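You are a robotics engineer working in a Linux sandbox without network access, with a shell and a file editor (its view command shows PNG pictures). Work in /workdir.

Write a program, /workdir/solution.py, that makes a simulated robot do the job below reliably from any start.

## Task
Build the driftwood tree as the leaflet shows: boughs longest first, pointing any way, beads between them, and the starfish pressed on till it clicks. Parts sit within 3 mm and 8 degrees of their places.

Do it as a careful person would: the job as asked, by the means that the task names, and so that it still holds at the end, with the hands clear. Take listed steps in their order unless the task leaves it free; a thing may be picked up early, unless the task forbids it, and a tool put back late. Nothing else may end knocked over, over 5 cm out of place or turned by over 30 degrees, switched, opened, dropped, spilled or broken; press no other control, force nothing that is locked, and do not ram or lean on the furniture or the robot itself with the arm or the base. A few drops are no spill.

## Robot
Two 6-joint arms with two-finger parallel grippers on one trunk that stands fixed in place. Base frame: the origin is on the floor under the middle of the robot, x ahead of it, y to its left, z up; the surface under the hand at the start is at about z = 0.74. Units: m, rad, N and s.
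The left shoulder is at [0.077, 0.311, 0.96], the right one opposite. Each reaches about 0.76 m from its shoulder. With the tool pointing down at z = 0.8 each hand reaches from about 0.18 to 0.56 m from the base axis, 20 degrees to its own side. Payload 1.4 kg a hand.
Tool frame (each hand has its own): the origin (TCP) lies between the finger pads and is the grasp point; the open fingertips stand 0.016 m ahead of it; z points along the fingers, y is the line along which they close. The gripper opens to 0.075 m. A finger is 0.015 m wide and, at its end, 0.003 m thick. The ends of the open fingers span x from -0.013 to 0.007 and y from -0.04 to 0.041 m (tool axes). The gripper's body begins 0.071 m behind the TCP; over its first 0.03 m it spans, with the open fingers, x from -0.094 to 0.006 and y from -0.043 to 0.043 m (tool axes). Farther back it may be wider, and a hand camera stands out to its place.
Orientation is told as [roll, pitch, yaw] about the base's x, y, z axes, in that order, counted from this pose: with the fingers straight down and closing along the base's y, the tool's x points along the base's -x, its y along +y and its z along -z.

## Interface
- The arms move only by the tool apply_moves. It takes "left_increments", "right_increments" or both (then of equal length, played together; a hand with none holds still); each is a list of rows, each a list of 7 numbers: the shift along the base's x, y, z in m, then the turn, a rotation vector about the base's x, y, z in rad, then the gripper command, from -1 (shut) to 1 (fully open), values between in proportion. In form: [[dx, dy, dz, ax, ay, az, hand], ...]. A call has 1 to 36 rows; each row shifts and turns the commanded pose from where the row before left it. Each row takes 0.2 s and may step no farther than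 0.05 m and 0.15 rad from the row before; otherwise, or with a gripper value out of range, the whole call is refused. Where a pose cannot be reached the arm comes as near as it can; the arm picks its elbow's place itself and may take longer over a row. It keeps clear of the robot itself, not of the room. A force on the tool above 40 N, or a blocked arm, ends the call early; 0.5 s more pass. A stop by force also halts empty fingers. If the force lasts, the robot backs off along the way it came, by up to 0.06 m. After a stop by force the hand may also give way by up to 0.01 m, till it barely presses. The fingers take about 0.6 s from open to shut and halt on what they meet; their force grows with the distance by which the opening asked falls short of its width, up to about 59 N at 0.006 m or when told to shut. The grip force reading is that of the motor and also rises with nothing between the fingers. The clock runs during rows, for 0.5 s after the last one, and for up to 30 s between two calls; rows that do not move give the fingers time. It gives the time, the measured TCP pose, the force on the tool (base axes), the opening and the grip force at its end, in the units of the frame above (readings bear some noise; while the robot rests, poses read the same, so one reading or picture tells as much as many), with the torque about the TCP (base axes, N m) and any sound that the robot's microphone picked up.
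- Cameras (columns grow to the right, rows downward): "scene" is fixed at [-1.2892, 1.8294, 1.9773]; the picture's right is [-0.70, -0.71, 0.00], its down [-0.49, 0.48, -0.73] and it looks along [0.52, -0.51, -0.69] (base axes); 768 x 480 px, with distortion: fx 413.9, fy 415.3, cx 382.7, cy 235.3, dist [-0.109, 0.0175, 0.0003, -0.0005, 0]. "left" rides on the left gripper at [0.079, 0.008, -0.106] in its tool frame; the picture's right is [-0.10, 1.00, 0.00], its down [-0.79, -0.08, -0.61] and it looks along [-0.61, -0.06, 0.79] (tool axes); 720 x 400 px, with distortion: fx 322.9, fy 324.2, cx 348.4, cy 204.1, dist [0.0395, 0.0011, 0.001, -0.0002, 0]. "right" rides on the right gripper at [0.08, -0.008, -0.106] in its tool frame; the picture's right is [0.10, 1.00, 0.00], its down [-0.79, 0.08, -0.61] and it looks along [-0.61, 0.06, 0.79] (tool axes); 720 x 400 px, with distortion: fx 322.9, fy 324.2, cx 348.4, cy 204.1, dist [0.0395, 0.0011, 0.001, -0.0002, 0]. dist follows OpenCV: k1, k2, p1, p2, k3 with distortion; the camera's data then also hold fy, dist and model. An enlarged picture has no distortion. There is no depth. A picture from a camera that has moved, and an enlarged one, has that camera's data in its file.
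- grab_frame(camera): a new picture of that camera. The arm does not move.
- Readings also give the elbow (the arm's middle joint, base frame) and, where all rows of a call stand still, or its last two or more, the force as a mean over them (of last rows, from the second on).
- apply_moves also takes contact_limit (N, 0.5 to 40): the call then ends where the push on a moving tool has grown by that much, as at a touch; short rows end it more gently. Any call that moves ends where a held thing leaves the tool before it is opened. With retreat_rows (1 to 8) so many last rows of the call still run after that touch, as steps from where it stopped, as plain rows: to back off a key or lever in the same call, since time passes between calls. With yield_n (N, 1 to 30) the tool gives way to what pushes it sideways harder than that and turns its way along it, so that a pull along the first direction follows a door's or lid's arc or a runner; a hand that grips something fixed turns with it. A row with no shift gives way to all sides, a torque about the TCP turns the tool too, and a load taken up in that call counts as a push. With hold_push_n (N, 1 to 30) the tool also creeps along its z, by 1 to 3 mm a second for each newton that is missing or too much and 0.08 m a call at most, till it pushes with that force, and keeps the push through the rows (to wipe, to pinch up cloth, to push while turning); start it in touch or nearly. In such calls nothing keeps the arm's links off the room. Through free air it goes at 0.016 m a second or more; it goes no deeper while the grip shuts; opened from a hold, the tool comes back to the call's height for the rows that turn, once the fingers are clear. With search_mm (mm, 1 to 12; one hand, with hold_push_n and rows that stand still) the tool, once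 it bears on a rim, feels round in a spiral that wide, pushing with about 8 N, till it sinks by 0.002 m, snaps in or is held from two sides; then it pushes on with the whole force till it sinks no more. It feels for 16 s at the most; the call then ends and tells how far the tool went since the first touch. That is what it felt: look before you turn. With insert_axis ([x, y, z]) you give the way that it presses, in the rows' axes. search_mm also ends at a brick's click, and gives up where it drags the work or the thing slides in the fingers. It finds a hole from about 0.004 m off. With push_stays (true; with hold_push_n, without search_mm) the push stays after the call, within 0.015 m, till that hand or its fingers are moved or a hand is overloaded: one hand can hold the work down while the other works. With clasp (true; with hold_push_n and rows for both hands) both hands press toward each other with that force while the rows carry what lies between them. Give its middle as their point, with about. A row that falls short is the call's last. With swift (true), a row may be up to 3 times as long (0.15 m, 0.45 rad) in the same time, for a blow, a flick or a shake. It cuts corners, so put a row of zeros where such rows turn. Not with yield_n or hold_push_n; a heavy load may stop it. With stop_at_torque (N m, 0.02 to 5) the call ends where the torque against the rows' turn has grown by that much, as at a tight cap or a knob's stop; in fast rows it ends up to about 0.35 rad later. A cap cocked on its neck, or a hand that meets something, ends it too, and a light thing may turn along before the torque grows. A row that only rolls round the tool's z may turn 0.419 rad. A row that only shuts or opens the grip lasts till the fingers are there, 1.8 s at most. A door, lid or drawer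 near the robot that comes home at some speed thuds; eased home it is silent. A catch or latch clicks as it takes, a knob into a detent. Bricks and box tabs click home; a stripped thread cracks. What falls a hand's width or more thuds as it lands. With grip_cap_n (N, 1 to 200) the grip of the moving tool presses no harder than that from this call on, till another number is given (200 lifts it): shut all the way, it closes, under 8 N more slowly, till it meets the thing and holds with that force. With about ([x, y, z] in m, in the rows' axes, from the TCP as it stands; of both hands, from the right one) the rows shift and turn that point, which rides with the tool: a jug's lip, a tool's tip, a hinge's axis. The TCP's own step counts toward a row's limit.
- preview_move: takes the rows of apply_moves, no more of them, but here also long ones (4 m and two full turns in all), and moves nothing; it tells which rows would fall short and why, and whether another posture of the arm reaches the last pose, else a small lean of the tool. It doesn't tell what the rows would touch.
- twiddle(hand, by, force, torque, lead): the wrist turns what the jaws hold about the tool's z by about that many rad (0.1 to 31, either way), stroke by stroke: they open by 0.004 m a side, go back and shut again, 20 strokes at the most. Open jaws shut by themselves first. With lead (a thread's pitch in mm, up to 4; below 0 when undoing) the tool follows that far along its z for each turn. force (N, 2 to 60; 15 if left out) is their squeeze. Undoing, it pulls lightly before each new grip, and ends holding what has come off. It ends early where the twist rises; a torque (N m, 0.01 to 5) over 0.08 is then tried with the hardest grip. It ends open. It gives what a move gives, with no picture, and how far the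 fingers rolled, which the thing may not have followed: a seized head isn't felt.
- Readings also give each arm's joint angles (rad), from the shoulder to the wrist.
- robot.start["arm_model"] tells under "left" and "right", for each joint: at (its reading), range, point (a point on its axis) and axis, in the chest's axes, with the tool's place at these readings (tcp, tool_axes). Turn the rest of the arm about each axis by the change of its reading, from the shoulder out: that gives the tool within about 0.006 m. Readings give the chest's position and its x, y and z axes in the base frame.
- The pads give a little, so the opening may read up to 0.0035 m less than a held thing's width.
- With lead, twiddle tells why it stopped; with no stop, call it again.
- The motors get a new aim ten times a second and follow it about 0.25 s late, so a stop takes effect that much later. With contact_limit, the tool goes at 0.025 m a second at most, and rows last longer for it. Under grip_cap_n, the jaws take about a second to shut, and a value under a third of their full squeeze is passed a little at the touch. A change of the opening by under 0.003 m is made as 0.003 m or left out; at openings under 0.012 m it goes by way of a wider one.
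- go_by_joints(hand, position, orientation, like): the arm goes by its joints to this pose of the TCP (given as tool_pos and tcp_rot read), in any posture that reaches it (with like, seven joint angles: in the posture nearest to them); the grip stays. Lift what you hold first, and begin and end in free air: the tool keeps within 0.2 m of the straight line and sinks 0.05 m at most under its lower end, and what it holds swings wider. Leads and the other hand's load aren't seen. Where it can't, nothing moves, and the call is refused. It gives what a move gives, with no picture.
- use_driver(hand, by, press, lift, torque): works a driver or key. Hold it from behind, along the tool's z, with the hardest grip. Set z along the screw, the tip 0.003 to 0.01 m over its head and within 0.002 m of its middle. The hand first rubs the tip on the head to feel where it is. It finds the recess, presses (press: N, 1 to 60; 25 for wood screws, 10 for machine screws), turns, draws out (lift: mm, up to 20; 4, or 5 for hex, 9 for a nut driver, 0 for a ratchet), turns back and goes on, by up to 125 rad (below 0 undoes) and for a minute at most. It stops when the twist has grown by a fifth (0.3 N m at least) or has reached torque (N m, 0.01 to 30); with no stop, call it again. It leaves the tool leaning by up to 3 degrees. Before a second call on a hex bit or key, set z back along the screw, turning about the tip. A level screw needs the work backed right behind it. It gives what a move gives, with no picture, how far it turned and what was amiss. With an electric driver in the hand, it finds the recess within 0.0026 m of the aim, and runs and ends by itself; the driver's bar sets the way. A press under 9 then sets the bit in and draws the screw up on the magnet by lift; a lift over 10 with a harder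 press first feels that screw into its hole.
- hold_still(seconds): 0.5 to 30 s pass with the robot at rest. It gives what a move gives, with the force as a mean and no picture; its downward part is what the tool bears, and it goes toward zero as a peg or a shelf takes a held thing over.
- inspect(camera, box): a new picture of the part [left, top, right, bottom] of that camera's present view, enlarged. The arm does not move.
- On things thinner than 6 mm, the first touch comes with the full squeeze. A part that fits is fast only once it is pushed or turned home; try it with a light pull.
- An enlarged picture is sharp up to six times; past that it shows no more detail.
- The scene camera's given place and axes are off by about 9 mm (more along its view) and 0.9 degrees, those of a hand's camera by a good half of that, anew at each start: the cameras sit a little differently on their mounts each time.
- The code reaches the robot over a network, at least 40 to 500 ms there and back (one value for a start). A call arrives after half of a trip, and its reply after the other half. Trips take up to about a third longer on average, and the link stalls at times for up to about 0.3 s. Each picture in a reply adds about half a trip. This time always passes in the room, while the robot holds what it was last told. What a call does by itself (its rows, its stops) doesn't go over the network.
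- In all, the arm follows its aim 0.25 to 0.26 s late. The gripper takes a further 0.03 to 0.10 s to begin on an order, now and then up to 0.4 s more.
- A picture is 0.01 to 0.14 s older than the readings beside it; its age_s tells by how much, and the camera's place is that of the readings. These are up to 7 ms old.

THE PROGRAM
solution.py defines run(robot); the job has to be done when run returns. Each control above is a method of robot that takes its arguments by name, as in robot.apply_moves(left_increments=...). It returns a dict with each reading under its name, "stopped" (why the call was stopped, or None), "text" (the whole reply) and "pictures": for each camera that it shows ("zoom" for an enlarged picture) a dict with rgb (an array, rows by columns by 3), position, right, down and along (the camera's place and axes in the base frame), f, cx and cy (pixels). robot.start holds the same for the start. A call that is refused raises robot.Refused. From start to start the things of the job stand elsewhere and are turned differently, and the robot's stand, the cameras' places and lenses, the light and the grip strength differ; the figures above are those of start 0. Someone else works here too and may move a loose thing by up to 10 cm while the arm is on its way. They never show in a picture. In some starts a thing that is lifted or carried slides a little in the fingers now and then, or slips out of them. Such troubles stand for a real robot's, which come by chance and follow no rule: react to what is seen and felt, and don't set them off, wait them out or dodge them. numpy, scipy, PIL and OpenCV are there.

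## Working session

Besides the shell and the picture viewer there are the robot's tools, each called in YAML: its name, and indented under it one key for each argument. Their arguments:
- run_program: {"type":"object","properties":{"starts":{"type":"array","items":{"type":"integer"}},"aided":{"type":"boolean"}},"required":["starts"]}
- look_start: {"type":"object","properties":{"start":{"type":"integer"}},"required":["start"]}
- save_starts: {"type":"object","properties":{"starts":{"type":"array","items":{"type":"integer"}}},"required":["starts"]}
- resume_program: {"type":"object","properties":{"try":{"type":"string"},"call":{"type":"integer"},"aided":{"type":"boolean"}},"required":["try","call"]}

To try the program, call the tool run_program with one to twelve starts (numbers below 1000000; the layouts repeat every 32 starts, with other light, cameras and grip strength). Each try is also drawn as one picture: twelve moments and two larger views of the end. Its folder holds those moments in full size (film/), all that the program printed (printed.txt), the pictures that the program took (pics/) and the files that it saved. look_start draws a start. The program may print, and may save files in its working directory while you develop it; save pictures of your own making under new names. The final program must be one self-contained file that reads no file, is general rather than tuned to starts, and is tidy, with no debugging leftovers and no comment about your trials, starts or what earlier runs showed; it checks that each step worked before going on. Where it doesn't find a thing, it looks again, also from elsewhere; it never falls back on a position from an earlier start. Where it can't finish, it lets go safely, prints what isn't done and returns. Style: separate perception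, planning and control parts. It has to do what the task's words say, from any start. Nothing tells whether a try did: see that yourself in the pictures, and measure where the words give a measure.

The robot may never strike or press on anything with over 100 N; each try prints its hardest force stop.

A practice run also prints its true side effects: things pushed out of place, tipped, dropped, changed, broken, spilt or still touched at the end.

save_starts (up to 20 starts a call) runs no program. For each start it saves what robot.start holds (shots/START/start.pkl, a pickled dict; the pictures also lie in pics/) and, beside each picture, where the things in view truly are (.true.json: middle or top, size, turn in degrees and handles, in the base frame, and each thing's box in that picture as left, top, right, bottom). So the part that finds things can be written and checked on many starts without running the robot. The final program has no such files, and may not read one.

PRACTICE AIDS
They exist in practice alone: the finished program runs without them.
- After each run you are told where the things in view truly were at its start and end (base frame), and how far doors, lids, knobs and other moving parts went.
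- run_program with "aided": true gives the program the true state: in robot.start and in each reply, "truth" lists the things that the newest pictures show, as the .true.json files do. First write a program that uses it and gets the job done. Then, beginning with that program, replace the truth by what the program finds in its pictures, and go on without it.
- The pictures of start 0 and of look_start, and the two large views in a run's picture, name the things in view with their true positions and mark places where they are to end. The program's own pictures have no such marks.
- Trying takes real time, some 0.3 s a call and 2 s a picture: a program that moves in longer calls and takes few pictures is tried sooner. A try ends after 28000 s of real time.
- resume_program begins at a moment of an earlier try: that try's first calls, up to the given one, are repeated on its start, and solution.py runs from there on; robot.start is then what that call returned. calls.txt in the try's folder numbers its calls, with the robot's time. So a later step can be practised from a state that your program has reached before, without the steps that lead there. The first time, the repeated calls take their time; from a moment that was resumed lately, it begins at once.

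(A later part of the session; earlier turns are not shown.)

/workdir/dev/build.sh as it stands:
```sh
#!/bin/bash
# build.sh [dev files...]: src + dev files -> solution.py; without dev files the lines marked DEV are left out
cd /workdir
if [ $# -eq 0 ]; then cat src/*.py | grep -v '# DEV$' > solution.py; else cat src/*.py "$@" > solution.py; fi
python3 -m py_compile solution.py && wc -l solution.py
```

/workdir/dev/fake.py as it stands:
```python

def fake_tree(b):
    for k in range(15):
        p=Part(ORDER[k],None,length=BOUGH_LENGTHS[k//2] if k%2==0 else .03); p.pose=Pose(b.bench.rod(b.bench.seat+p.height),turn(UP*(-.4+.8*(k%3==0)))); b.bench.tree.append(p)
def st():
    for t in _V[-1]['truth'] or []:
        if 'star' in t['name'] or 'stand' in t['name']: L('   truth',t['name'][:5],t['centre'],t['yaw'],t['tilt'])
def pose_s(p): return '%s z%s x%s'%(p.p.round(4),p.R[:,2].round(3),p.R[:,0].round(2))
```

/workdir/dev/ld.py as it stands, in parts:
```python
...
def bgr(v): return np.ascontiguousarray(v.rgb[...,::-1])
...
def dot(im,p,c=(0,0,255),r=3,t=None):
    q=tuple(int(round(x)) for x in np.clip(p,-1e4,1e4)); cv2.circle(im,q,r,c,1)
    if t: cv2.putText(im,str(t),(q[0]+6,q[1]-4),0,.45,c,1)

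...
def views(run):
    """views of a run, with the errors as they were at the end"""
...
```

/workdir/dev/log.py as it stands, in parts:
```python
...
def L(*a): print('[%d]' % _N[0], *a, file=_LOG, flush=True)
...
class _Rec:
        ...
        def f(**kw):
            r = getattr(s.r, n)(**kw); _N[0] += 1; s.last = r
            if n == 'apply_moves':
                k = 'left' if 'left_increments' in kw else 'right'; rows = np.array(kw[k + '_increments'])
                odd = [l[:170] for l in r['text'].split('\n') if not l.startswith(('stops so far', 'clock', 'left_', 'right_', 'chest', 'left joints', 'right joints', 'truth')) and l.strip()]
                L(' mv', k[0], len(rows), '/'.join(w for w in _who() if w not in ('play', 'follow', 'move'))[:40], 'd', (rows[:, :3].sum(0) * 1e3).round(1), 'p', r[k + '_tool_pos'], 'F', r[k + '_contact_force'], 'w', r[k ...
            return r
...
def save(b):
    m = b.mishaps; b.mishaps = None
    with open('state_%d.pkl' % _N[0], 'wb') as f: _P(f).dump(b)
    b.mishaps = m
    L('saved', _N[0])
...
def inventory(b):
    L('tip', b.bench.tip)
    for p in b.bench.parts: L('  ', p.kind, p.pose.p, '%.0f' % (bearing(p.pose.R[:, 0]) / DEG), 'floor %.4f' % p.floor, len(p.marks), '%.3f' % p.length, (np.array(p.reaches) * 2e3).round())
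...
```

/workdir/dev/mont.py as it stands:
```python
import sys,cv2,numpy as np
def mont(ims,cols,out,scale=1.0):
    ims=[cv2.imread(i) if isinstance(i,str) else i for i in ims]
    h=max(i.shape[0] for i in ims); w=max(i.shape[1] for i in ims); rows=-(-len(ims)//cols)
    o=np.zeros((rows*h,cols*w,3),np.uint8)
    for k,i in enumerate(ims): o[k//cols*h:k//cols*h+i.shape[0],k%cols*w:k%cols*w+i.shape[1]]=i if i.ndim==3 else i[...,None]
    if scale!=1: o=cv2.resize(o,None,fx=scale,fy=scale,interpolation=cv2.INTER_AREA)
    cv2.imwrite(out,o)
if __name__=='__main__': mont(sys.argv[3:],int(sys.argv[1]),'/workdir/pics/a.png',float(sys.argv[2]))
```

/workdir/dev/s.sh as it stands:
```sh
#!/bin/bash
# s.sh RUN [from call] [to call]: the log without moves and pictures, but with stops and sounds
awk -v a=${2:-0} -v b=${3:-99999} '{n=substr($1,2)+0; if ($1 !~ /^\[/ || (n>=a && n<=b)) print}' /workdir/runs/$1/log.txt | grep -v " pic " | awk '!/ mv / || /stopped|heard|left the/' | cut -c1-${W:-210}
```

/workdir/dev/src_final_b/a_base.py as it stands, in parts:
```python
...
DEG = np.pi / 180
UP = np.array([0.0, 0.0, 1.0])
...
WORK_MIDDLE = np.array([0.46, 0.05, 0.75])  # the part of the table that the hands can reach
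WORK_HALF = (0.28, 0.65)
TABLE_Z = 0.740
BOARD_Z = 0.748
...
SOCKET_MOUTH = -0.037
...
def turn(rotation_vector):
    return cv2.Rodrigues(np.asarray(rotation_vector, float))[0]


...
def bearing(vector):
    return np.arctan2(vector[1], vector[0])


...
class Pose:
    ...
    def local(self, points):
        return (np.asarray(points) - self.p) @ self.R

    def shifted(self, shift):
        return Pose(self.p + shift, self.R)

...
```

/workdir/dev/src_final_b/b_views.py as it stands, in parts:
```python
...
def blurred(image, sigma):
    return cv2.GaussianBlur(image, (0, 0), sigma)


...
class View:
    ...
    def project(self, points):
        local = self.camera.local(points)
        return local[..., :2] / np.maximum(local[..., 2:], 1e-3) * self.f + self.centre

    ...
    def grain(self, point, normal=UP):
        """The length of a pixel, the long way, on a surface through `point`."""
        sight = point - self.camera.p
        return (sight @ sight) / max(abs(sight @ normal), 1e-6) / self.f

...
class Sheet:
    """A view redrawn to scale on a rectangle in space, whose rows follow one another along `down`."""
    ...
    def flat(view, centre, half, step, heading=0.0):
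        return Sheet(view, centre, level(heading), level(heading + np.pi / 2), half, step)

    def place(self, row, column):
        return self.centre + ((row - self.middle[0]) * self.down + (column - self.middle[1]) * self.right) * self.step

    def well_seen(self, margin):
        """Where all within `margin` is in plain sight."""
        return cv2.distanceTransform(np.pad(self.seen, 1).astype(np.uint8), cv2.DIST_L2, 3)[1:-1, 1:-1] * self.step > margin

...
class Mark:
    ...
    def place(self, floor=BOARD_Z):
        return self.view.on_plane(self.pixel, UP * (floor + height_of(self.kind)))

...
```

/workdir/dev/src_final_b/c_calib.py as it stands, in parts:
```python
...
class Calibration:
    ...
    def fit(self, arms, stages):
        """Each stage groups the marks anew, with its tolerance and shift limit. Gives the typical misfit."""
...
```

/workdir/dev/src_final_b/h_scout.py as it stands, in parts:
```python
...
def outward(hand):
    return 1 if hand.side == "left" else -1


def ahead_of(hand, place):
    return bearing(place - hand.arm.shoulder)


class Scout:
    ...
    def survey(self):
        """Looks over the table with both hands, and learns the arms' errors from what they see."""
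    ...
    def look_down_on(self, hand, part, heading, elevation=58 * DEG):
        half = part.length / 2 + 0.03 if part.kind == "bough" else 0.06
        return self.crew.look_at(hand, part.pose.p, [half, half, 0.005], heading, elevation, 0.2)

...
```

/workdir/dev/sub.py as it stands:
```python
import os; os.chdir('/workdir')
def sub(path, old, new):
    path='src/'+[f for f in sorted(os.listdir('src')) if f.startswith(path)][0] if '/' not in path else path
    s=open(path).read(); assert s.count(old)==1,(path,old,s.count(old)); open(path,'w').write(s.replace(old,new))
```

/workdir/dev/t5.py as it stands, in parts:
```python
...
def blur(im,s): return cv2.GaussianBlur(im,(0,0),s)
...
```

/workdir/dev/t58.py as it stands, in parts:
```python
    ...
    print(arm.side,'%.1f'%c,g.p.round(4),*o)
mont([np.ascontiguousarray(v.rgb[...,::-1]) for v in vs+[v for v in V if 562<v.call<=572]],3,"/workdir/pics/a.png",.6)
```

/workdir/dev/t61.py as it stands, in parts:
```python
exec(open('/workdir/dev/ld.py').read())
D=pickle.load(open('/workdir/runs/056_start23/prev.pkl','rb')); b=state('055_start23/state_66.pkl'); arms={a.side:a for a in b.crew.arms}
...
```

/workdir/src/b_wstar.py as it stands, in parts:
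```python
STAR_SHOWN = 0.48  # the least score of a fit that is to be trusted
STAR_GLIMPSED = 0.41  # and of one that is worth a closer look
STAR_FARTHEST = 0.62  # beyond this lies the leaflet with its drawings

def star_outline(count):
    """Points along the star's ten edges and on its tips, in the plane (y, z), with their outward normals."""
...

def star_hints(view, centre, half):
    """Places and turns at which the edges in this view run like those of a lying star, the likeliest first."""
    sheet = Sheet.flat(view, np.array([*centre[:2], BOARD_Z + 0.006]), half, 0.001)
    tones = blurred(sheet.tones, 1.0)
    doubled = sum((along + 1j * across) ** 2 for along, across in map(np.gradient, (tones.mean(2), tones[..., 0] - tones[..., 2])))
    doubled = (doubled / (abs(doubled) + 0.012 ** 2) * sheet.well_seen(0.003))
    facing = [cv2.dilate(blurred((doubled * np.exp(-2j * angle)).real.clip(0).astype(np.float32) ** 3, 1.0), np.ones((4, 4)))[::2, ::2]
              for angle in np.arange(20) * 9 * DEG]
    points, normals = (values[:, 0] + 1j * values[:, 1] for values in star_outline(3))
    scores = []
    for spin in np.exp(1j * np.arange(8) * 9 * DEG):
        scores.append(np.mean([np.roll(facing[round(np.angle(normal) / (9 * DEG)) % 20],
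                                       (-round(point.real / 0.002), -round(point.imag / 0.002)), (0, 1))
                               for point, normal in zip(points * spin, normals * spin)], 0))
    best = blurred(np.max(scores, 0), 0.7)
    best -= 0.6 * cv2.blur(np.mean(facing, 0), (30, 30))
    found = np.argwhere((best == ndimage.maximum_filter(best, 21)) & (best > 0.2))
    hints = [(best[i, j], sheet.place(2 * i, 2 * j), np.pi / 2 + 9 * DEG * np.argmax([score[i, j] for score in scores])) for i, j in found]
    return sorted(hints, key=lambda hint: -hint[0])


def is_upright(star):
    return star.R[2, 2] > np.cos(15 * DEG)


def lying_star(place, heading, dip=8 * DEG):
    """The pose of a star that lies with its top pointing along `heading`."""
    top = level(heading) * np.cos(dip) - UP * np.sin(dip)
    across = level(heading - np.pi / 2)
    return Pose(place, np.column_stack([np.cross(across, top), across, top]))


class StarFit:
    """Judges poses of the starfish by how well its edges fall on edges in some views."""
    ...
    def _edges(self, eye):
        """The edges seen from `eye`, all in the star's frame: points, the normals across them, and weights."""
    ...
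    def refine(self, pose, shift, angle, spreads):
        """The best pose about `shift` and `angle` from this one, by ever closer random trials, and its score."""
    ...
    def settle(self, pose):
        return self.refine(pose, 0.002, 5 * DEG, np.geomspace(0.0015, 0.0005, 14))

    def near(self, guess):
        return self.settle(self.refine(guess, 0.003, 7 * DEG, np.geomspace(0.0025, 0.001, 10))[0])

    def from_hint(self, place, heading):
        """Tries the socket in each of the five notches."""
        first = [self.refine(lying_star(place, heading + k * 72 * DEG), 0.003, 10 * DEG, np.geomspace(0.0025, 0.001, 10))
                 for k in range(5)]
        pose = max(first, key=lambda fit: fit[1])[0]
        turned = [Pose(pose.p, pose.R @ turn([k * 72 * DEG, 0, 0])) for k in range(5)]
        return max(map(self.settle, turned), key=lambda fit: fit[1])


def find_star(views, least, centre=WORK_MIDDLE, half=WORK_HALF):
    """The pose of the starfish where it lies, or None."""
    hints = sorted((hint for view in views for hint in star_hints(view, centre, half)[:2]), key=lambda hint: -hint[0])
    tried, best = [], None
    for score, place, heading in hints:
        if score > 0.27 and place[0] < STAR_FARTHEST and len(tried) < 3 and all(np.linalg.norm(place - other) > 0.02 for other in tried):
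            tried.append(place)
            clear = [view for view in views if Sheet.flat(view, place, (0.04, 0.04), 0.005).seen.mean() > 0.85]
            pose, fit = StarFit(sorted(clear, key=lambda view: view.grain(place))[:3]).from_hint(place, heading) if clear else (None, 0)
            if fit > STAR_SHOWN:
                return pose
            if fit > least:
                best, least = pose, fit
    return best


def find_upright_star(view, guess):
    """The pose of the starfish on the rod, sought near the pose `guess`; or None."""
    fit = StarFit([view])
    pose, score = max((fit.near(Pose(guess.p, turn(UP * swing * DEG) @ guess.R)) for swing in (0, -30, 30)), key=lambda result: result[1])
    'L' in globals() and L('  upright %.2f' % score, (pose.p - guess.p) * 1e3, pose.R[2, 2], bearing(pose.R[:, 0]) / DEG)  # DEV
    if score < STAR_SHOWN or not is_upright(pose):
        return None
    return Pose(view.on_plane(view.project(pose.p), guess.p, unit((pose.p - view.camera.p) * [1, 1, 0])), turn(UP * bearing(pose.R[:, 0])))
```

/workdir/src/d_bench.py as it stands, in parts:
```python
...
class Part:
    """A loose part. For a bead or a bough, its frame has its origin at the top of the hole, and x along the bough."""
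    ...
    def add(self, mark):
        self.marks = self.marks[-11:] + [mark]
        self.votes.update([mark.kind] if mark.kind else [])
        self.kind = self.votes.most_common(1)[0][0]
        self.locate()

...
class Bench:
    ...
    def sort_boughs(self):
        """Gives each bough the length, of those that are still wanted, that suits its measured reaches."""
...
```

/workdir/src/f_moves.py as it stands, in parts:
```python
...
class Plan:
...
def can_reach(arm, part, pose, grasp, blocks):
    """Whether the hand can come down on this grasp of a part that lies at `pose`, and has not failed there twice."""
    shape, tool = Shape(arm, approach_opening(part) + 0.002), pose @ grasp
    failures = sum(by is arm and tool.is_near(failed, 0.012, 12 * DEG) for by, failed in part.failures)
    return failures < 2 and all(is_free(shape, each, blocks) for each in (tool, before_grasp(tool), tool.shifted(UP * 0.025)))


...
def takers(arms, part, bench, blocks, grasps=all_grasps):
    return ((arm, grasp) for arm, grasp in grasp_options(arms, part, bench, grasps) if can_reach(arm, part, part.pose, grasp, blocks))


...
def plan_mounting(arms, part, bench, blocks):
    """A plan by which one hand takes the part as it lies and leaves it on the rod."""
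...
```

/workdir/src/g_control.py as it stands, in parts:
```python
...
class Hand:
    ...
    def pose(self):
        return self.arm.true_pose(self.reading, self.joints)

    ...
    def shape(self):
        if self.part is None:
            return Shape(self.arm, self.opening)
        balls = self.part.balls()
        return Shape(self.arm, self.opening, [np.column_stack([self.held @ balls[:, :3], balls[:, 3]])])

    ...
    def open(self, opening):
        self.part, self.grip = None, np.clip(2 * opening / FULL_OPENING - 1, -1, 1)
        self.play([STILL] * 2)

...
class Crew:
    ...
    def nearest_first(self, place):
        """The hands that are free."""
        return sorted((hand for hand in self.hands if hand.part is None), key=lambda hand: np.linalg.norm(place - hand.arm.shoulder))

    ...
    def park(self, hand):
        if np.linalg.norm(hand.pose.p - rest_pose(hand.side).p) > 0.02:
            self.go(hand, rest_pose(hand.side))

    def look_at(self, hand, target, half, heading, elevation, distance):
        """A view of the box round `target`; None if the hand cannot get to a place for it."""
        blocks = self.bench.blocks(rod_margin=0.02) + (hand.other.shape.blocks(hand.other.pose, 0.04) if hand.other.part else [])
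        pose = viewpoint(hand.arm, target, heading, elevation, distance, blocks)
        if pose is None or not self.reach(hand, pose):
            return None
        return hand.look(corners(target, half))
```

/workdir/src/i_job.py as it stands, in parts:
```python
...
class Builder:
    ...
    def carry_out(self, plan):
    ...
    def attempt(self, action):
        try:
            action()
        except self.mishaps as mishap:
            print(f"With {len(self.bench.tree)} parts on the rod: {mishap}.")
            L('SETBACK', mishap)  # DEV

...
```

```bash
cd /workdir; python - <<'E'
exec(open('/workdir/dev/sub.py').read())
sub('b_ws','''def star_hints(view, centre, half):
    """Places and turns at which the edges in this view run like those of a lying star, the likeliest first."""
    sheet = Sheet.flat(view, np.array([*centre[:2], BOARD_Z + 0.006]), half, 0.001)
    tones = blurred(sheet.tones, 1.0)
    doubled = sum((along + 1j * across) ** 2 for along, across in map(np.gradient, (tones.mean(2), tones[..., 0] - tones[..., 2])))
    doubled = (doubled / (abs(doubled) + 0.012 ** 2) * sheet.well_seen(0.003))
    facing = [cv2.dilate(blurred((doubled * np.exp(-2j * angle)).real.clip(0).astype(np.float32) ** 3, 1.0), np.ones((4, 4)))[::2, ::2]
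              for angle in np.arange(20) * 9 * DEG]
    points, normals''','''def edge_maps(sheet):
    """For directions 9 degrees apart, how well an edge faces that way near every second pixel of a sheet."""
    tones = blurred(sheet.tones, 1.0)
    doubled = sum((along + 1j * across) ** 2 for along, across in map(np.gradient, (tones.mean(2), tones[..., 0] - tones[..., 2])))
    doubled = (doubled / (abs(doubled) + 0.012 ** 2) * sheet.well_seen(0.003))
    maps = [blurred((doubled * np.exp(-2j * angle)).real.clip(0).astype(np.float32) ** 3, 1.0) for angle in np.arange(20) * 9 * DEG]
    return np.array([cv2.dilate(each, np.ones((4, 4)))[::2, ::2] for each in maps])


def likeliest(sheet, facing, scores):
    """The two best peaks of maps that score each turn of a star: their heights, their places, and the numbers of the turns."""
    best = blurred(np.max(scores, 0), 0.7) - 0.6 * cv2.blur(facing.mean(0), (30, 30))
    found = np.argwhere((best == ndimage.maximum_filter(best, 21)) & (best > STAR_HINTED))
    peaks = [(best[i, j], sheet.place(2 * i, 2 * j), np.argmax([score[i, j] for score in scores])) for i, j in found]
    return sorted(peaks, key=lambda peak: -peak[0])[:2]


def lying_hints(view, centre, half):
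    """Where the edges in this view run like those of a lying star: scores, each with a pose."""
    sheet = Sheet.flat(view, np.array([*centre[:2], BOARD_Z + 0.006]), half, 0.001)
    facing = edge_maps(sheet)
    points, normals''')
sub('b_ws','''    best = blurred(np.max(scores, 0), 0.7)
    best -= 0.6 * cv2.blur(np.mean(facing, 0), (30, 30))
    found = np.argwhere((best == ndimage.maximum_filter(best, 21)) & (best > 0.2))
    hints = [(best[i, j], sheet.place(2 * i, 2 * j), np.pi / 2 + 9 * DEG * np.argmax([score[i, j] for score in scores])) for i, j in found]
    return sorted(hints, key=lambda hint: -hint[0])
''','''    return [(score, lying_star(place, (90 + 9 * number) * DEG)) for score, place, number in likeliest(sheet, facing, scores)]


def standing_hints(view, centre, half):
    """The same for a star that stands on its socket, and that is not seen edge on."""
    sheet = Sheet.flat(view, np.array([*centre[:2], BOARD_Z - SOCKET_MOUTH]), np.add(half, 0.03), 0.001)
    facing = edge_maps(sheet)
    rows, columns = np.nonzero(sheet.well_seen(0.015)[::2, ::2])
    rays = sheet.points[2 * rows, 2 * columns] - view.camera.p
    rising = -(rays[:, 0] + 1j * rays[:, 1]) / rays[:, 2]  # how an upright line shows on the sheet
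    scores = np.zeros((12, *facing.shape[1:]), np.float32)
    for score, across in zip(scores, 1j * np.exp(1j * np.arange(12) * 15 * DEG)):
        edges = []
        for point, normal in zip(*star_outline(2)):
            shift = (point[0] * across + point[1] * rising) / 0.002
            way = np.angle(1j * (normal[1] * across - normal[0] * rising)) / (9 * DEG)
            edges.append(facing[way.round().astype(int) % 20, (rows + shift.real).round().astype(int) % facing.shape[1],
                                (columns + shift.imag).round().astype(int) % facing.shape[2]])
        score[rows, columns] = np.mean(edges, 0) * (abs(np.sin(np.angle(rising / across))) > 0.55)
    return [(score, Pose(place, turn(UP * 15 * DEG * number))) for score, place, number in likeliest(sheet, facing, scores)]
''')
sub('b_ws','''STAR_FARTHEST =''','''STAR_HINTED = 0.27  # the least score of a hint that is worth a fit
STAR_FARTHEST =''')
sub('b_ws','''    def from_hint(self, place, heading):
        """Tries the socket in each of the five notches."""
        first = [self.refine(lying_star(place, heading + k * 72 * DEG), 0.003, 10 * DEG, np.geomspace(0.0025, 0.001, 10))
                 for k in range(5)]
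''','''    def from_hint(self, hint):
        """Tries a standing star on the table too, and a lying one with its socket in each of the five notches."""
        if is_upright(hint):
            return max((self.near(hint.shifted(-UP * drop)) for drop in (0, BOARD_Z - TABLE_Z)), key=lambda fit: fit[1])
        first = [self.refine(Pose(hint.p, turn(UP * k * 72 * DEG) @ hint.R), 0.003, 10 * DEG, np.geomspace(0.0025, 0.001, 10))
                 for k in range(5)]
''')
E
cat > dev/e30.py <<'E'

def dev_run(robot):
    b = Builder(robot); b.scout.survey(); b.surveyed = True; b.bench.sort_boughs(); inventory(b)
    bench = b.bench
    T = [t for v in _V for t in v['truth'] or [] if 'star' in t['name']][-1]; L(T)
    bench.parts = [p for p in bench.parts if p.kind != 'star']
    star = Part('star', Pose(np.array(T['centre']) + [0, 0, .002], turn(UP * (T['yaw'] + 90) * DEG)), BOARD_Z); bench.parts.append(star)
    def tour():
        V = []
        for hand in b.crew.nearest_first(star.pose.p):
            for swing, el in ((0, 58), (-30, 36), (30, 36), (-65, 40), (65, 40)):
                v = b.scout.look_down_on(hand, star, ahead_of(hand, star.pose.p) + swing * DEG, el * DEG)
                if v is not None:
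                    V.append(v); p, s = StarFit([v]).near(star.pose); L('fit %.2f' % s, pose_s(p)); st()
            for rank in (0, 1, 2):
                spot = np.array([*star.pose.p[:2], BOARD_Z]) + [(0.04, .05, 0), (-.05, .03, 0), (0, -.07, 0)][rank]
                b.crew.look_at(hand, spot, [0.13, 0.15, 0.005], ahead_of(hand, spot) + outward(hand) * (0, -20, 35)[rank] * DEG, (62, 50, 45)[rank] * DEG, 0.26)
            if len(V) <= 5:
                p, s = max((StarFit(V[:3]).near(star.pose.shifted(d)) for d in np.array([[0,0,0],[.006,0,0],[-.006,0,0],[0,.006,0],[0,-.006,0]])), key=lambda f: f[1]); L('FIT3 %.2f' % s, pose_s(p))
                star.pose = Pose(np.append(p.p[:2], star.floor - SOCKET_MOUTH), turn(UP * bearing(p.R[:, 0])))
            b.crew.park(hand)
        star.certain = True
    def sight(part, view):
        p, s = StarFit([view]).settle(part.pose); L('SIGHT %.2f' % s, ((p.p - part.pose.p) * 1e3).round(1), pose_s(p)); st(); return True
    b.scout.sight = sight
    tour(); save(b)
    for heading, back, aside in ((45, .19, -.1), (90, .19, -.14), (130, .17, -.02)):
        goal = Pose(np.array([bench.tip[0] - back, bench.tip[1] + aside, TABLE_Z - SOCKET_MOUTH]), turn(UP * heading * DEG))
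        blocks = bench.blocks([star])
        opts = [(a, g, gl) for a, g in takers(b.crew.arms, star, bench, blocks) for gl in (goal, Pose(goal.p, goal.R @ turn(UP * np.pi))) if can_reach(a, star, gl.shifted(UP * .002), g, blocks)]
        L('options', len(opts))
        if opts:
            a, g, gl = opts[0]; L('grasp', a.side, pose_s(star.pose @ g))
            b.attempt(lambda: b.carry_out(Plan(star, a, g, gl, False))); tour()
    L(plan_mounting(b.crew.arms, star, bench, bench.blocks([star])) is not None)
E
dev/build.sh dev/fake.py dev/e30.py dev/log.py; grep -n "star_hints" src/*.py
```

```text
2380 solution.py
src/b_wstar.py:158:    hints = sorted((hint for view in views for hint in star_hints(view, centre, half)[:2]), key=lambda hint: -hint[0])
```

```bash
cd /workdir; python - <<'E'
exec(open('/workdir/dev/sub.py').read())
s=open('src/b_wstar.py').read()
i=s.index('def find_star('); j=s.index('def find_upright_star')
s=s[:i]+'''def star_fits(views, hints):
    """Poses with their scores, fitted to the likeliest few hints, up to the first that is to be trusted."""
    tried = []
    for _, hint in sorted(hints, key=lambda scored: -scored[0]):
        if hint.p[0] < STAR_FARTHEST and len(tried) < 3 and all(np.linalg.norm(hint.p - other) > 0.02 for other in tried):
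            tried.append(hint.p)
            clear = [view for view in views if Sheet.flat(view, hint.p, (0.04, 0.04), 0.005).seen.mean() > 0.85]
            pose, score = StarFit(sorted(clear, key=lambda view: view.grain(hint.p))[:3]).from_hint(hint) if clear else (None, 0)
            'L' in globals() and clear and L('  hint %.2f' % _, hint.p, is_upright(hint), 'fit %.2f' % score, pose.p, pose.R[:, 2].round(2))  # DEV
            yield pose, score
            if score > STAR_SHOWN:
                return


def find_star(views, least, centre=WORK_MIDDLE, half=WORK_HALF):
    """The pose of the starfish where it lies or stands, or None."""
    fits = [fit for finder in (lying_hints, standing_hints)
            for fit in star_fits(views, [hint for view in views for hint in finder(view, centre, half)])]
    pose, score = max(fits, key=lambda fit: fit[1], default=(None, 0))
    return pose if score > least else None


'''+s[j:]
open('src/b_wstar.py','w').write(s)
E
dev/build.sh dev/fake.py dev/e30.py dev/log.py
```

```text
2386 solution.py
```

run_program:
  starts: [26,58]
  aided: true

```text
start 26: the program ran to its end; ended at 283 s after 100 calls; force stops 0; side effects: none; picture: runs/059_start26/film.png
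truly, at the start (base frame, m): driftwood bough middle [0.518, -0.248, 0.755], turned 5.0 degrees; teal glass bead middle [0.525, 0.278, 0.754], turned -81.0 degrees; driftwood bough middle [0.504, 0.45, 0.755], turned 7.0 degrees; teal glass bead middle [0.44, -0.195, 0.754], turned -87.0 degrees; driftwood bough middle [0.548, 0.34, 0.755], turned 10.0 degrees; teal glass bead middle [0.424, 0.38, 0.754], turned -81.0 degrees; driftwood bough middle [0.548, -0.131, 0.755], turned 5.0 degrees; green glass bead middle [0.427, -0.137, 0.754], turned -87.0 degrees; driftwood bough middle [0.56, -0.188, 0.755], turned 1.0 degrees; green glass bead middle [0.429, 0.322, 0.754], turned -81.0 degrees; driftwood bough middle [0.567, 0.401, 0.755], turned 10.0 degrees; white glass bead middle [0.478, 0.388, 0.754], turned -81.0 degrees; driftwood bough middle [0.571, -0.072, 0.755], turned 5.0 degrees; white glass bead middle [0.461, 0.268, 0.754], turned -81.0 degrees; driftwood bough middle [0.601, 0.289, 0.755], turned 7.0 degrees; starfish topper middle [0.459, -0.08, 0.783], turned -87.0 degrees
truly, at the end (base frame, m): driftwood bough middle [0.518, -0.248, 0.755], turned 5.0 degrees; driftwood bough middle [0.504, 0.45, 0.755], turned 7.0 degrees; teal glass bead middle [0.44, -0.195, 0.754], turned -87.0 degrees; driftwood bough middle [0.548, 0.34, 0.755], turned 10.0 degrees; teal glass bead middle [0.424, 0.38, 0.754], turned -81.0 degrees; driftwood bough middle [0.548, -0.131, 0.755], turned 5.0 degrees; green glass bead middle [0.427, -0.137, 0.754], turned -87.0 degrees; driftwood bough middle [0.56, -0.188, 0.755], turned 1.0 degrees; green glass bead middle [0.429, 0.322, 0.754], turned -81.0 degrees; driftwood bough middle [0.567, 0.401, 0.755],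 turned 10.0 degrees; white glass bead middle [0.478, 0.388, 0.754], turned -81.0 degrees; driftwood bough middle [0.571, -0.072, 0.755], turned 5.0 degrees; driftwood bough middle [0.601, 0.289, 0.755], turned 7.0 degrees; starfish topper middle [0.459, -0.08, 0.783], turned -87.0 degrees; left driftwood board middle [0.517, 0.364, 0.744], turned -81.0 degrees; right driftwood board middle [0.513, -0.162, 0.744], turned -87.0 degrees
Traceback (most recent call last):
  File "solution.py", line 2380, in run
    try: (globals().get('dev_run') or _run)(rec)
         ~~~~~~~~~~~~~~~~~~~~~~~~~~~~~~~~~~^^^^^
  File "solution.py", line 2315, in dev_run
    tour(); save(b)
            ~~~~^^^
  File "solution.py", line 2365, in save
    with open('state_%d.pkl' % _N[0], 'wb') as f: _P(f).dump(b)
                                                  ~~~~~~~~~~^^^
AttributeError: Can't get local object 'dev_run.<locals>.sight'

start 58: the program ran to its end; ended at 267 s after 100 calls; force stops 0; side effects: none; picture: runs/059_start58/film.png
truly, at the start (base frame, m): driftwood bough middle [0.518, -0.248, 0.755], turned 5.0 degrees; teal glass bead middle [0.525, 0.278, 0.754], turned -81.0 degrees; driftwood bough middle [0.504, 0.45, 0.755], turned 7.0 degrees; teal glass bead middle [0.44, -0.195, 0.754], turned -87.0 degrees; driftwood bough middle [0.548, 0.34, 0.755], turned 10.0 degrees; teal glass bead middle [0.424, 0.38, 0.754], turned -81.0 degrees; driftwood bough middle [0.548, -0.131, 0.755], turned 5.0 degrees; green glass bead middle [0.427, -0.137, 0.754], turned -87.0 degrees; driftwood bough middle [0.56, -0.188, 0.755], turned 1.0 degrees; green glass bead middle [0.429, 0.322, 0.754], turned -81.0 degrees; driftwood bough middle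 [0.567, 0.401, 0.755], turned 10.0 degrees; white glass bead middle [0.478, 0.388, 0.754], turned -81.0 degrees; driftwood bough middle [0.571, -0.072, 0.755], turned 5.0 degrees; white glass bead middle [0.461, 0.268, 0.754], turned -81.0 degrees; driftwood bough middle [0.601, 0.289, 0.755], turned 7.0 degrees; starfish topper middle [0.459, -0.08, 0.783], turned -87.0 degrees
truly, at the end (base frame, m): driftwood bough middle [0.518, -0.248, 0.755], turned 5.0 degrees; driftwood bough middle [0.504, 0.45, 0.755], turned 7.0 degrees; teal glass bead middle [0.44, -0.195, 0.754], turned -87.0 degrees; driftwood bough middle [0.548, 0.34, 0.755], turned 10.0 degrees; teal glass bead middle [0.424, 0.38, 0.754], turned -81.0 degrees; driftwood bough middle [0.548, -0.131, 0.755], turned 5.0 degrees; green glass bead middle [0.427, -0.137, 0.754], turned -87.0 degrees; driftwood bough middle [0.56, -0.188, 0.755], turned 1.0 degrees; green glass bead middle [0.429, 0.322, 0.754], turned -81.0 degrees; driftwood bough middle [0.567, 0.401, 0.755], turned 10.0 degrees; white glass bead middle [0.478, 0.388, 0.754], turned -81.0 degrees; driftwood bough middle [0.571, -0.072, 0.755], turned 5.0 degrees; white glass bead middle [0.461, 0.268, 0.754], turned -81.0 degrees; driftwood bough middle [0.601, 0.289, 0.755], turned 7.0 degrees; starfish topper middle [0.459, -0.08, 0.783], turned -87.0 degrees; left driftwood board middle [0.517, 0.364, 0.744], turned -81.0 degrees
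Traceback (most recent call last):
  File "solution.py", line 2380, in run
    try: (globals().get('dev_run') or _run)(rec)
         ~~~~~~~~~~~~~~~~~~~~~~~~~~~~~~~~~~^^^^^
  File "solution.py", line 2315, in dev_run
    tour(); save(b)
            ~~~~^^^
  File "solution.py", line 2365, in save
    with open('state_%d.pkl' % _N[0], 'wb') as f: _P(f).dump(b)
                                                  ~~~~~~~~~~^^^
AttributeError: Can't get local object 'dev_run.<locals>.sight'
```

```bash
cd /workdir; dev/s.sh 059_start26 | grep -v "^\[..\]    \(bough\|teal\|green\|white\)"; dev/s.sh 059_start58 | grep "hint\|star\|fit\|FIT"; sed -i 's/tour(); save(b)/tour()/' dev/e30.py
```

```text
[38]     score 0.61 / 0.30
[40]     score 0.51 / 0.30
[42]     score 0.55 / 0.30
[61]     score 0.65 / 0.30
[63]     score 0.55 / 0.30
[65]     score 0.40 / 0.30
[66] rod [0.5019 0.0891 0.985 ] [np.float64(0.4), np.float64(1.7), np.float64(0.4), np.float64(0.3), np.float64(0.8), np.float64(0.5)]
[66]   hint 0.33 [ 0.474 -0.092  0.754] False fit 0.40 [ 0.4718 -0.0821  0.7765] [-0.6   0.44 -0.66]
[66]   hint 0.32 [ 0.488 -0.068  0.754] False fit 0.41 [ 0.4955 -0.0649  0.7512] [-0.97 -0.18  0.17]
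[66]   hint 0.30 [0.544 0.264 0.754] False fit 0.43 [0.5428 0.2687 0.7668] [ 0.85 -0.09  0.52]
[66]   hint 0.52 [0.238 0.134 0.785] True fit 0.35 [0.2305 0.1274 0.7861] [-0.02  0.51  0.86]
[66]   hint 0.52 [ 0.232 -0.128  0.785] True fit 0.27 [ 0.2357 -0.1294  0.7679] [-0.06 -0.01  1.  ]
[66] tip [0.5019 0.0891 0.985 ]
[66]    star [0.5428 0.2687 0.7668] 102 floor 0.7480 0 0.030 []
[66] {'name': 'starfish topper', 'centre': [0.459, -0.08, 0.783], 'size': [0.065, 0.024, 0.071], 'yaw': -87.0, 'tilt': 0, 'foot_top_z': [0.748, 0.819]}
[68] fit 0.50 [ 0.4483 -0.0872  0.7897] z[0.038 0.011 0.999] x[ 1.    0.08 -0.04]
[68]    truth starf [0.459, -0.08, 0.783] -87.0 0
[70] fit 0.61 [ 0.4466 -0.0855  0.7902] z[0.074 0.008 0.997] x[ 0.99  0.12 -0.07]
[70]    truth starf [0.459, -0.08, 0.783] -87.0 0
[72] fit 0.54 [ 0.45   -0.0886  0.7863] z[0.052 0.044 0.998] x[ 1.    0.07 -0.05]
[72]    truth starf [0.459, -0.08, 0.783] -87.0 0
[74] fit 0.51 [ 0.4515 -0.0855  0.7831] z[ 0.03  -0.012  0.999] x[ 0.99 -0.12 -0.03]
[74]    truth starf [0.459, -0.08, 0.783] -87.0 0
[76] fit 0.44 [ 0.4607 -0.096   0.7937] z[-0.164  0.136  0.977] x[ 0.75 -0.63  0.21]
[76]    truth starf [0.459, -0.08, 0.783] -87.0 0
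[82] FIT3 0.50 [ 0.4511 -0.0856  0.7856] z[0.096 0.032 0.995] x[ 0.99  0.13 -0.1 ]
[85] fit 0.49 [ 0.446  -0.0796  0.7973] z[-0.003 -0.072  0.997] x[0.98 0.17 0.02]
[85]    truth starf [0.459, -0.08, 0.783] -87.0 0
[87] fit 0.55 [ 0.4579 -0.0777  0.7893] z[0.26  0.06  0.964] x[ 0.86  0.43 -0.26]
[87]    truth starf [0.459, -0.08, 0.783] -87.0 0
[89] fit 0.61 [ 0.4468 -0.0853  0.7889] z[0.048 0.003 0.999] x[ 0.99  0.13 -0.05]
[89]    truth starf [0.459, -0.08, 0.783] -87.0 0
[91] fit 0.49 [ 0.458  -0.0819  0.7864] z[0.222 0.006 0.975] x[ 0.89  0.4  -0.21]
[91]    truth starf [0.459, -0.08, 0.783] -87.0 0
[93] fit 0.57 [ 0.4441 -0.088   0.7929] z[ 0.053 -0.016  0.998] x[ 0.98  0.17 -0.05]
[93]    truth starf [0.459, -0.08, 0.783] -87.0 0
[100] Traceback (most recent call last):
  File "solution.py", line 2380, in run
    try: (globals().get('dev_run') or _run)(rec)
         ~~~~~~~~~~~~~~~~~~~~~~~~~~~~~~~~~~^^^^^
  File "solution.py", line 2315, in dev_run
    tour(); save(b)
            ~~~~^^^
  File "solution.py", line 2365, in save
    with open('state_%d.pkl' % _N[0], 'wb') as f: _P(f).dump(b)
                                                  ~~~~~~~~~~^^^
AttributeError: Can't get local object 'dev_run.<locals>.sight'

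[100] cpu 48.536007113
[66]   hint 0.32 [ 0.474 -0.09   0.754] False fit 0.45 [ 0.4641 -0.0922  0.7759] [-0.39  0.79 -0.47]
[66]   hint 0.31 [ 0.506 -0.072  0.754] False fit 0.42 [ 0.5059 -0.0675  0.7452] [-0.93 -0.36 -0.12]
[66]   hint 0.30 [ 0.486 -0.07   0.754] False fit 0.45 [ 0.4846 -0.1029  0.7808] [ 0.63 -0.46  0.62]
[66]   hint 0.53 [ 0.226 -0.338  0.785] True fit 0.21 [ 0.2268 -0.3274  0.7865] [-0.03 -0.12  0.99]
[66]   hint 0.53 [0.236 0.392 0.785] True fit 0.29 [0.2287 0.382  0.7891] [0.87 0.01 0.49]
[66]   hint 0.53 [ 0.228 -0.142  0.785] True fit 0.25 [ 0.2293 -0.1432  0.7864] [-0.1  -0.02  0.99]
[66]    star [ 0.4846 -0.1029  0.7808] 143 floor 0.7607 0 0.030 []
[66] {'name': 'starfish topper', 'centre': [0.459, -0.08, 0.783], 'size': [0.065, 0.024, 0.071], 'yaw': -87.0, 'tilt': 0, 'foot_top_z': [0.748, 0.819]}
[68] fit 0.49 [ 0.4481 -0.0867  0.7877] z[0.04  0.012 0.999] x[ 1.    0.08 -0.04]
[68]    truth starf [0.459, -0.08, 0.783] -87.0 0
[70] fit 0.60 [ 0.4467 -0.0863  0.7896] z[0.099 0.    0.995] x[ 0.99  0.1  -0.1 ]
[70]    truth starf [0.459, -0.08, 0.783] -87.0 0
[72] fit 0.55 [ 0.4489 -0.0892  0.7874] z[0.051 0.047 0.998] x[ 1.    0.06 -0.05]
[72]    truth starf [0.459, -0.08, 0.783] -87.0 0
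[74] fit 0.55 [ 0.4467 -0.0836  0.7891] z[ 0.048 -0.01   0.999] x[ 0.99  0.12 -0.05]
[74]    truth starf [0.459, -0.08, 0.783] -87.0 0
[76] fit 0.42 [ 0.4597 -0.0882  0.7919] z[-0.149  0.125  0.981] x[ 0.59 -0.79  0.19]
[76]    truth starf [0.459, -0.08, 0.783] -87.0 0
[82] FIT3 0.49 [ 0.4499 -0.0868  0.786 ] z[ 0.079 -0.004  0.997] x[ 0.99  0.15 -0.08]
[85] fit 0.51 [ 0.4475 -0.0842  0.7891] z[ 0.044 -0.006  0.999] x[ 0.99  0.09 -0.04]
[85]    truth starf [0.459, -0.08, 0.783] -87.0 0
[87] fit 0.54 [ 0.457  -0.0831  0.7852] z[0.24  0.009 0.971] x[ 0.94  0.24 -0.23]
[87]    truth starf [0.459, -0.08, 0.783] -87.0 0
[89] fit 0.61 [ 0.4466 -0.0856  0.789 ] z[0.06  0.004 0.998] x[ 0.99  0.11 -0.06]
[89]    truth starf [0.459, -0.08, 0.783] -87.0 0
[91] fit 0.49 [ 0.4566 -0.0835  0.7867] z[ 0.204 -0.014  0.979] x[ 0.72  0.68 -0.14]
[91]    truth starf [0.459, -0.08, 0.783] -87.0 0
[93] fit 0.58 [ 0.4518 -0.087   0.7859] z[0.168 0.034 0.985] x[ 0.98  0.12 -0.17]
[93]    truth starf [0.459, -0.08, 0.783] -87.0 0
```

```bash
cd /workdir; cat > dev/t60.py <<'E'
exec(open('/workdir/dev/ld.py').read())
V=views(sys.argv[1]); G=eval(sys.argv[2]); I=eval(sys.argv[3]); ims=[]
guess=Pose(np.array(G[:3]),turn(UP*G[3]*DEG))
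for i in I:
    v=V[i]; f=StarFit([v]); p,s=f.near(guess); im=bgr(v).copy()
    pts=f._edges(p.local(v.camera.p))[0]
    for q in v.project(p@pts): dot(im,q,(255,0,0),1)
    cv2.putText(im,'%d %.2f'%(i,s),(5,20),0,.7,(0,0,255),2); ims.append(im)
mont(ims,3,'/workdir/pics/a.png',.7)
E
grep " pic " runs/059_start26/log.txt | tail -17 | awk '{printf "%s ", $3}'; python dev/t60.py 059_start26 "[.450,-.086,.785,5]" "[32,33,34,35,36,40,41,42,43]"
```

```text
31 32 33 34 35 36 37 38 39 40 41 42 43 44 45 46 47 
```

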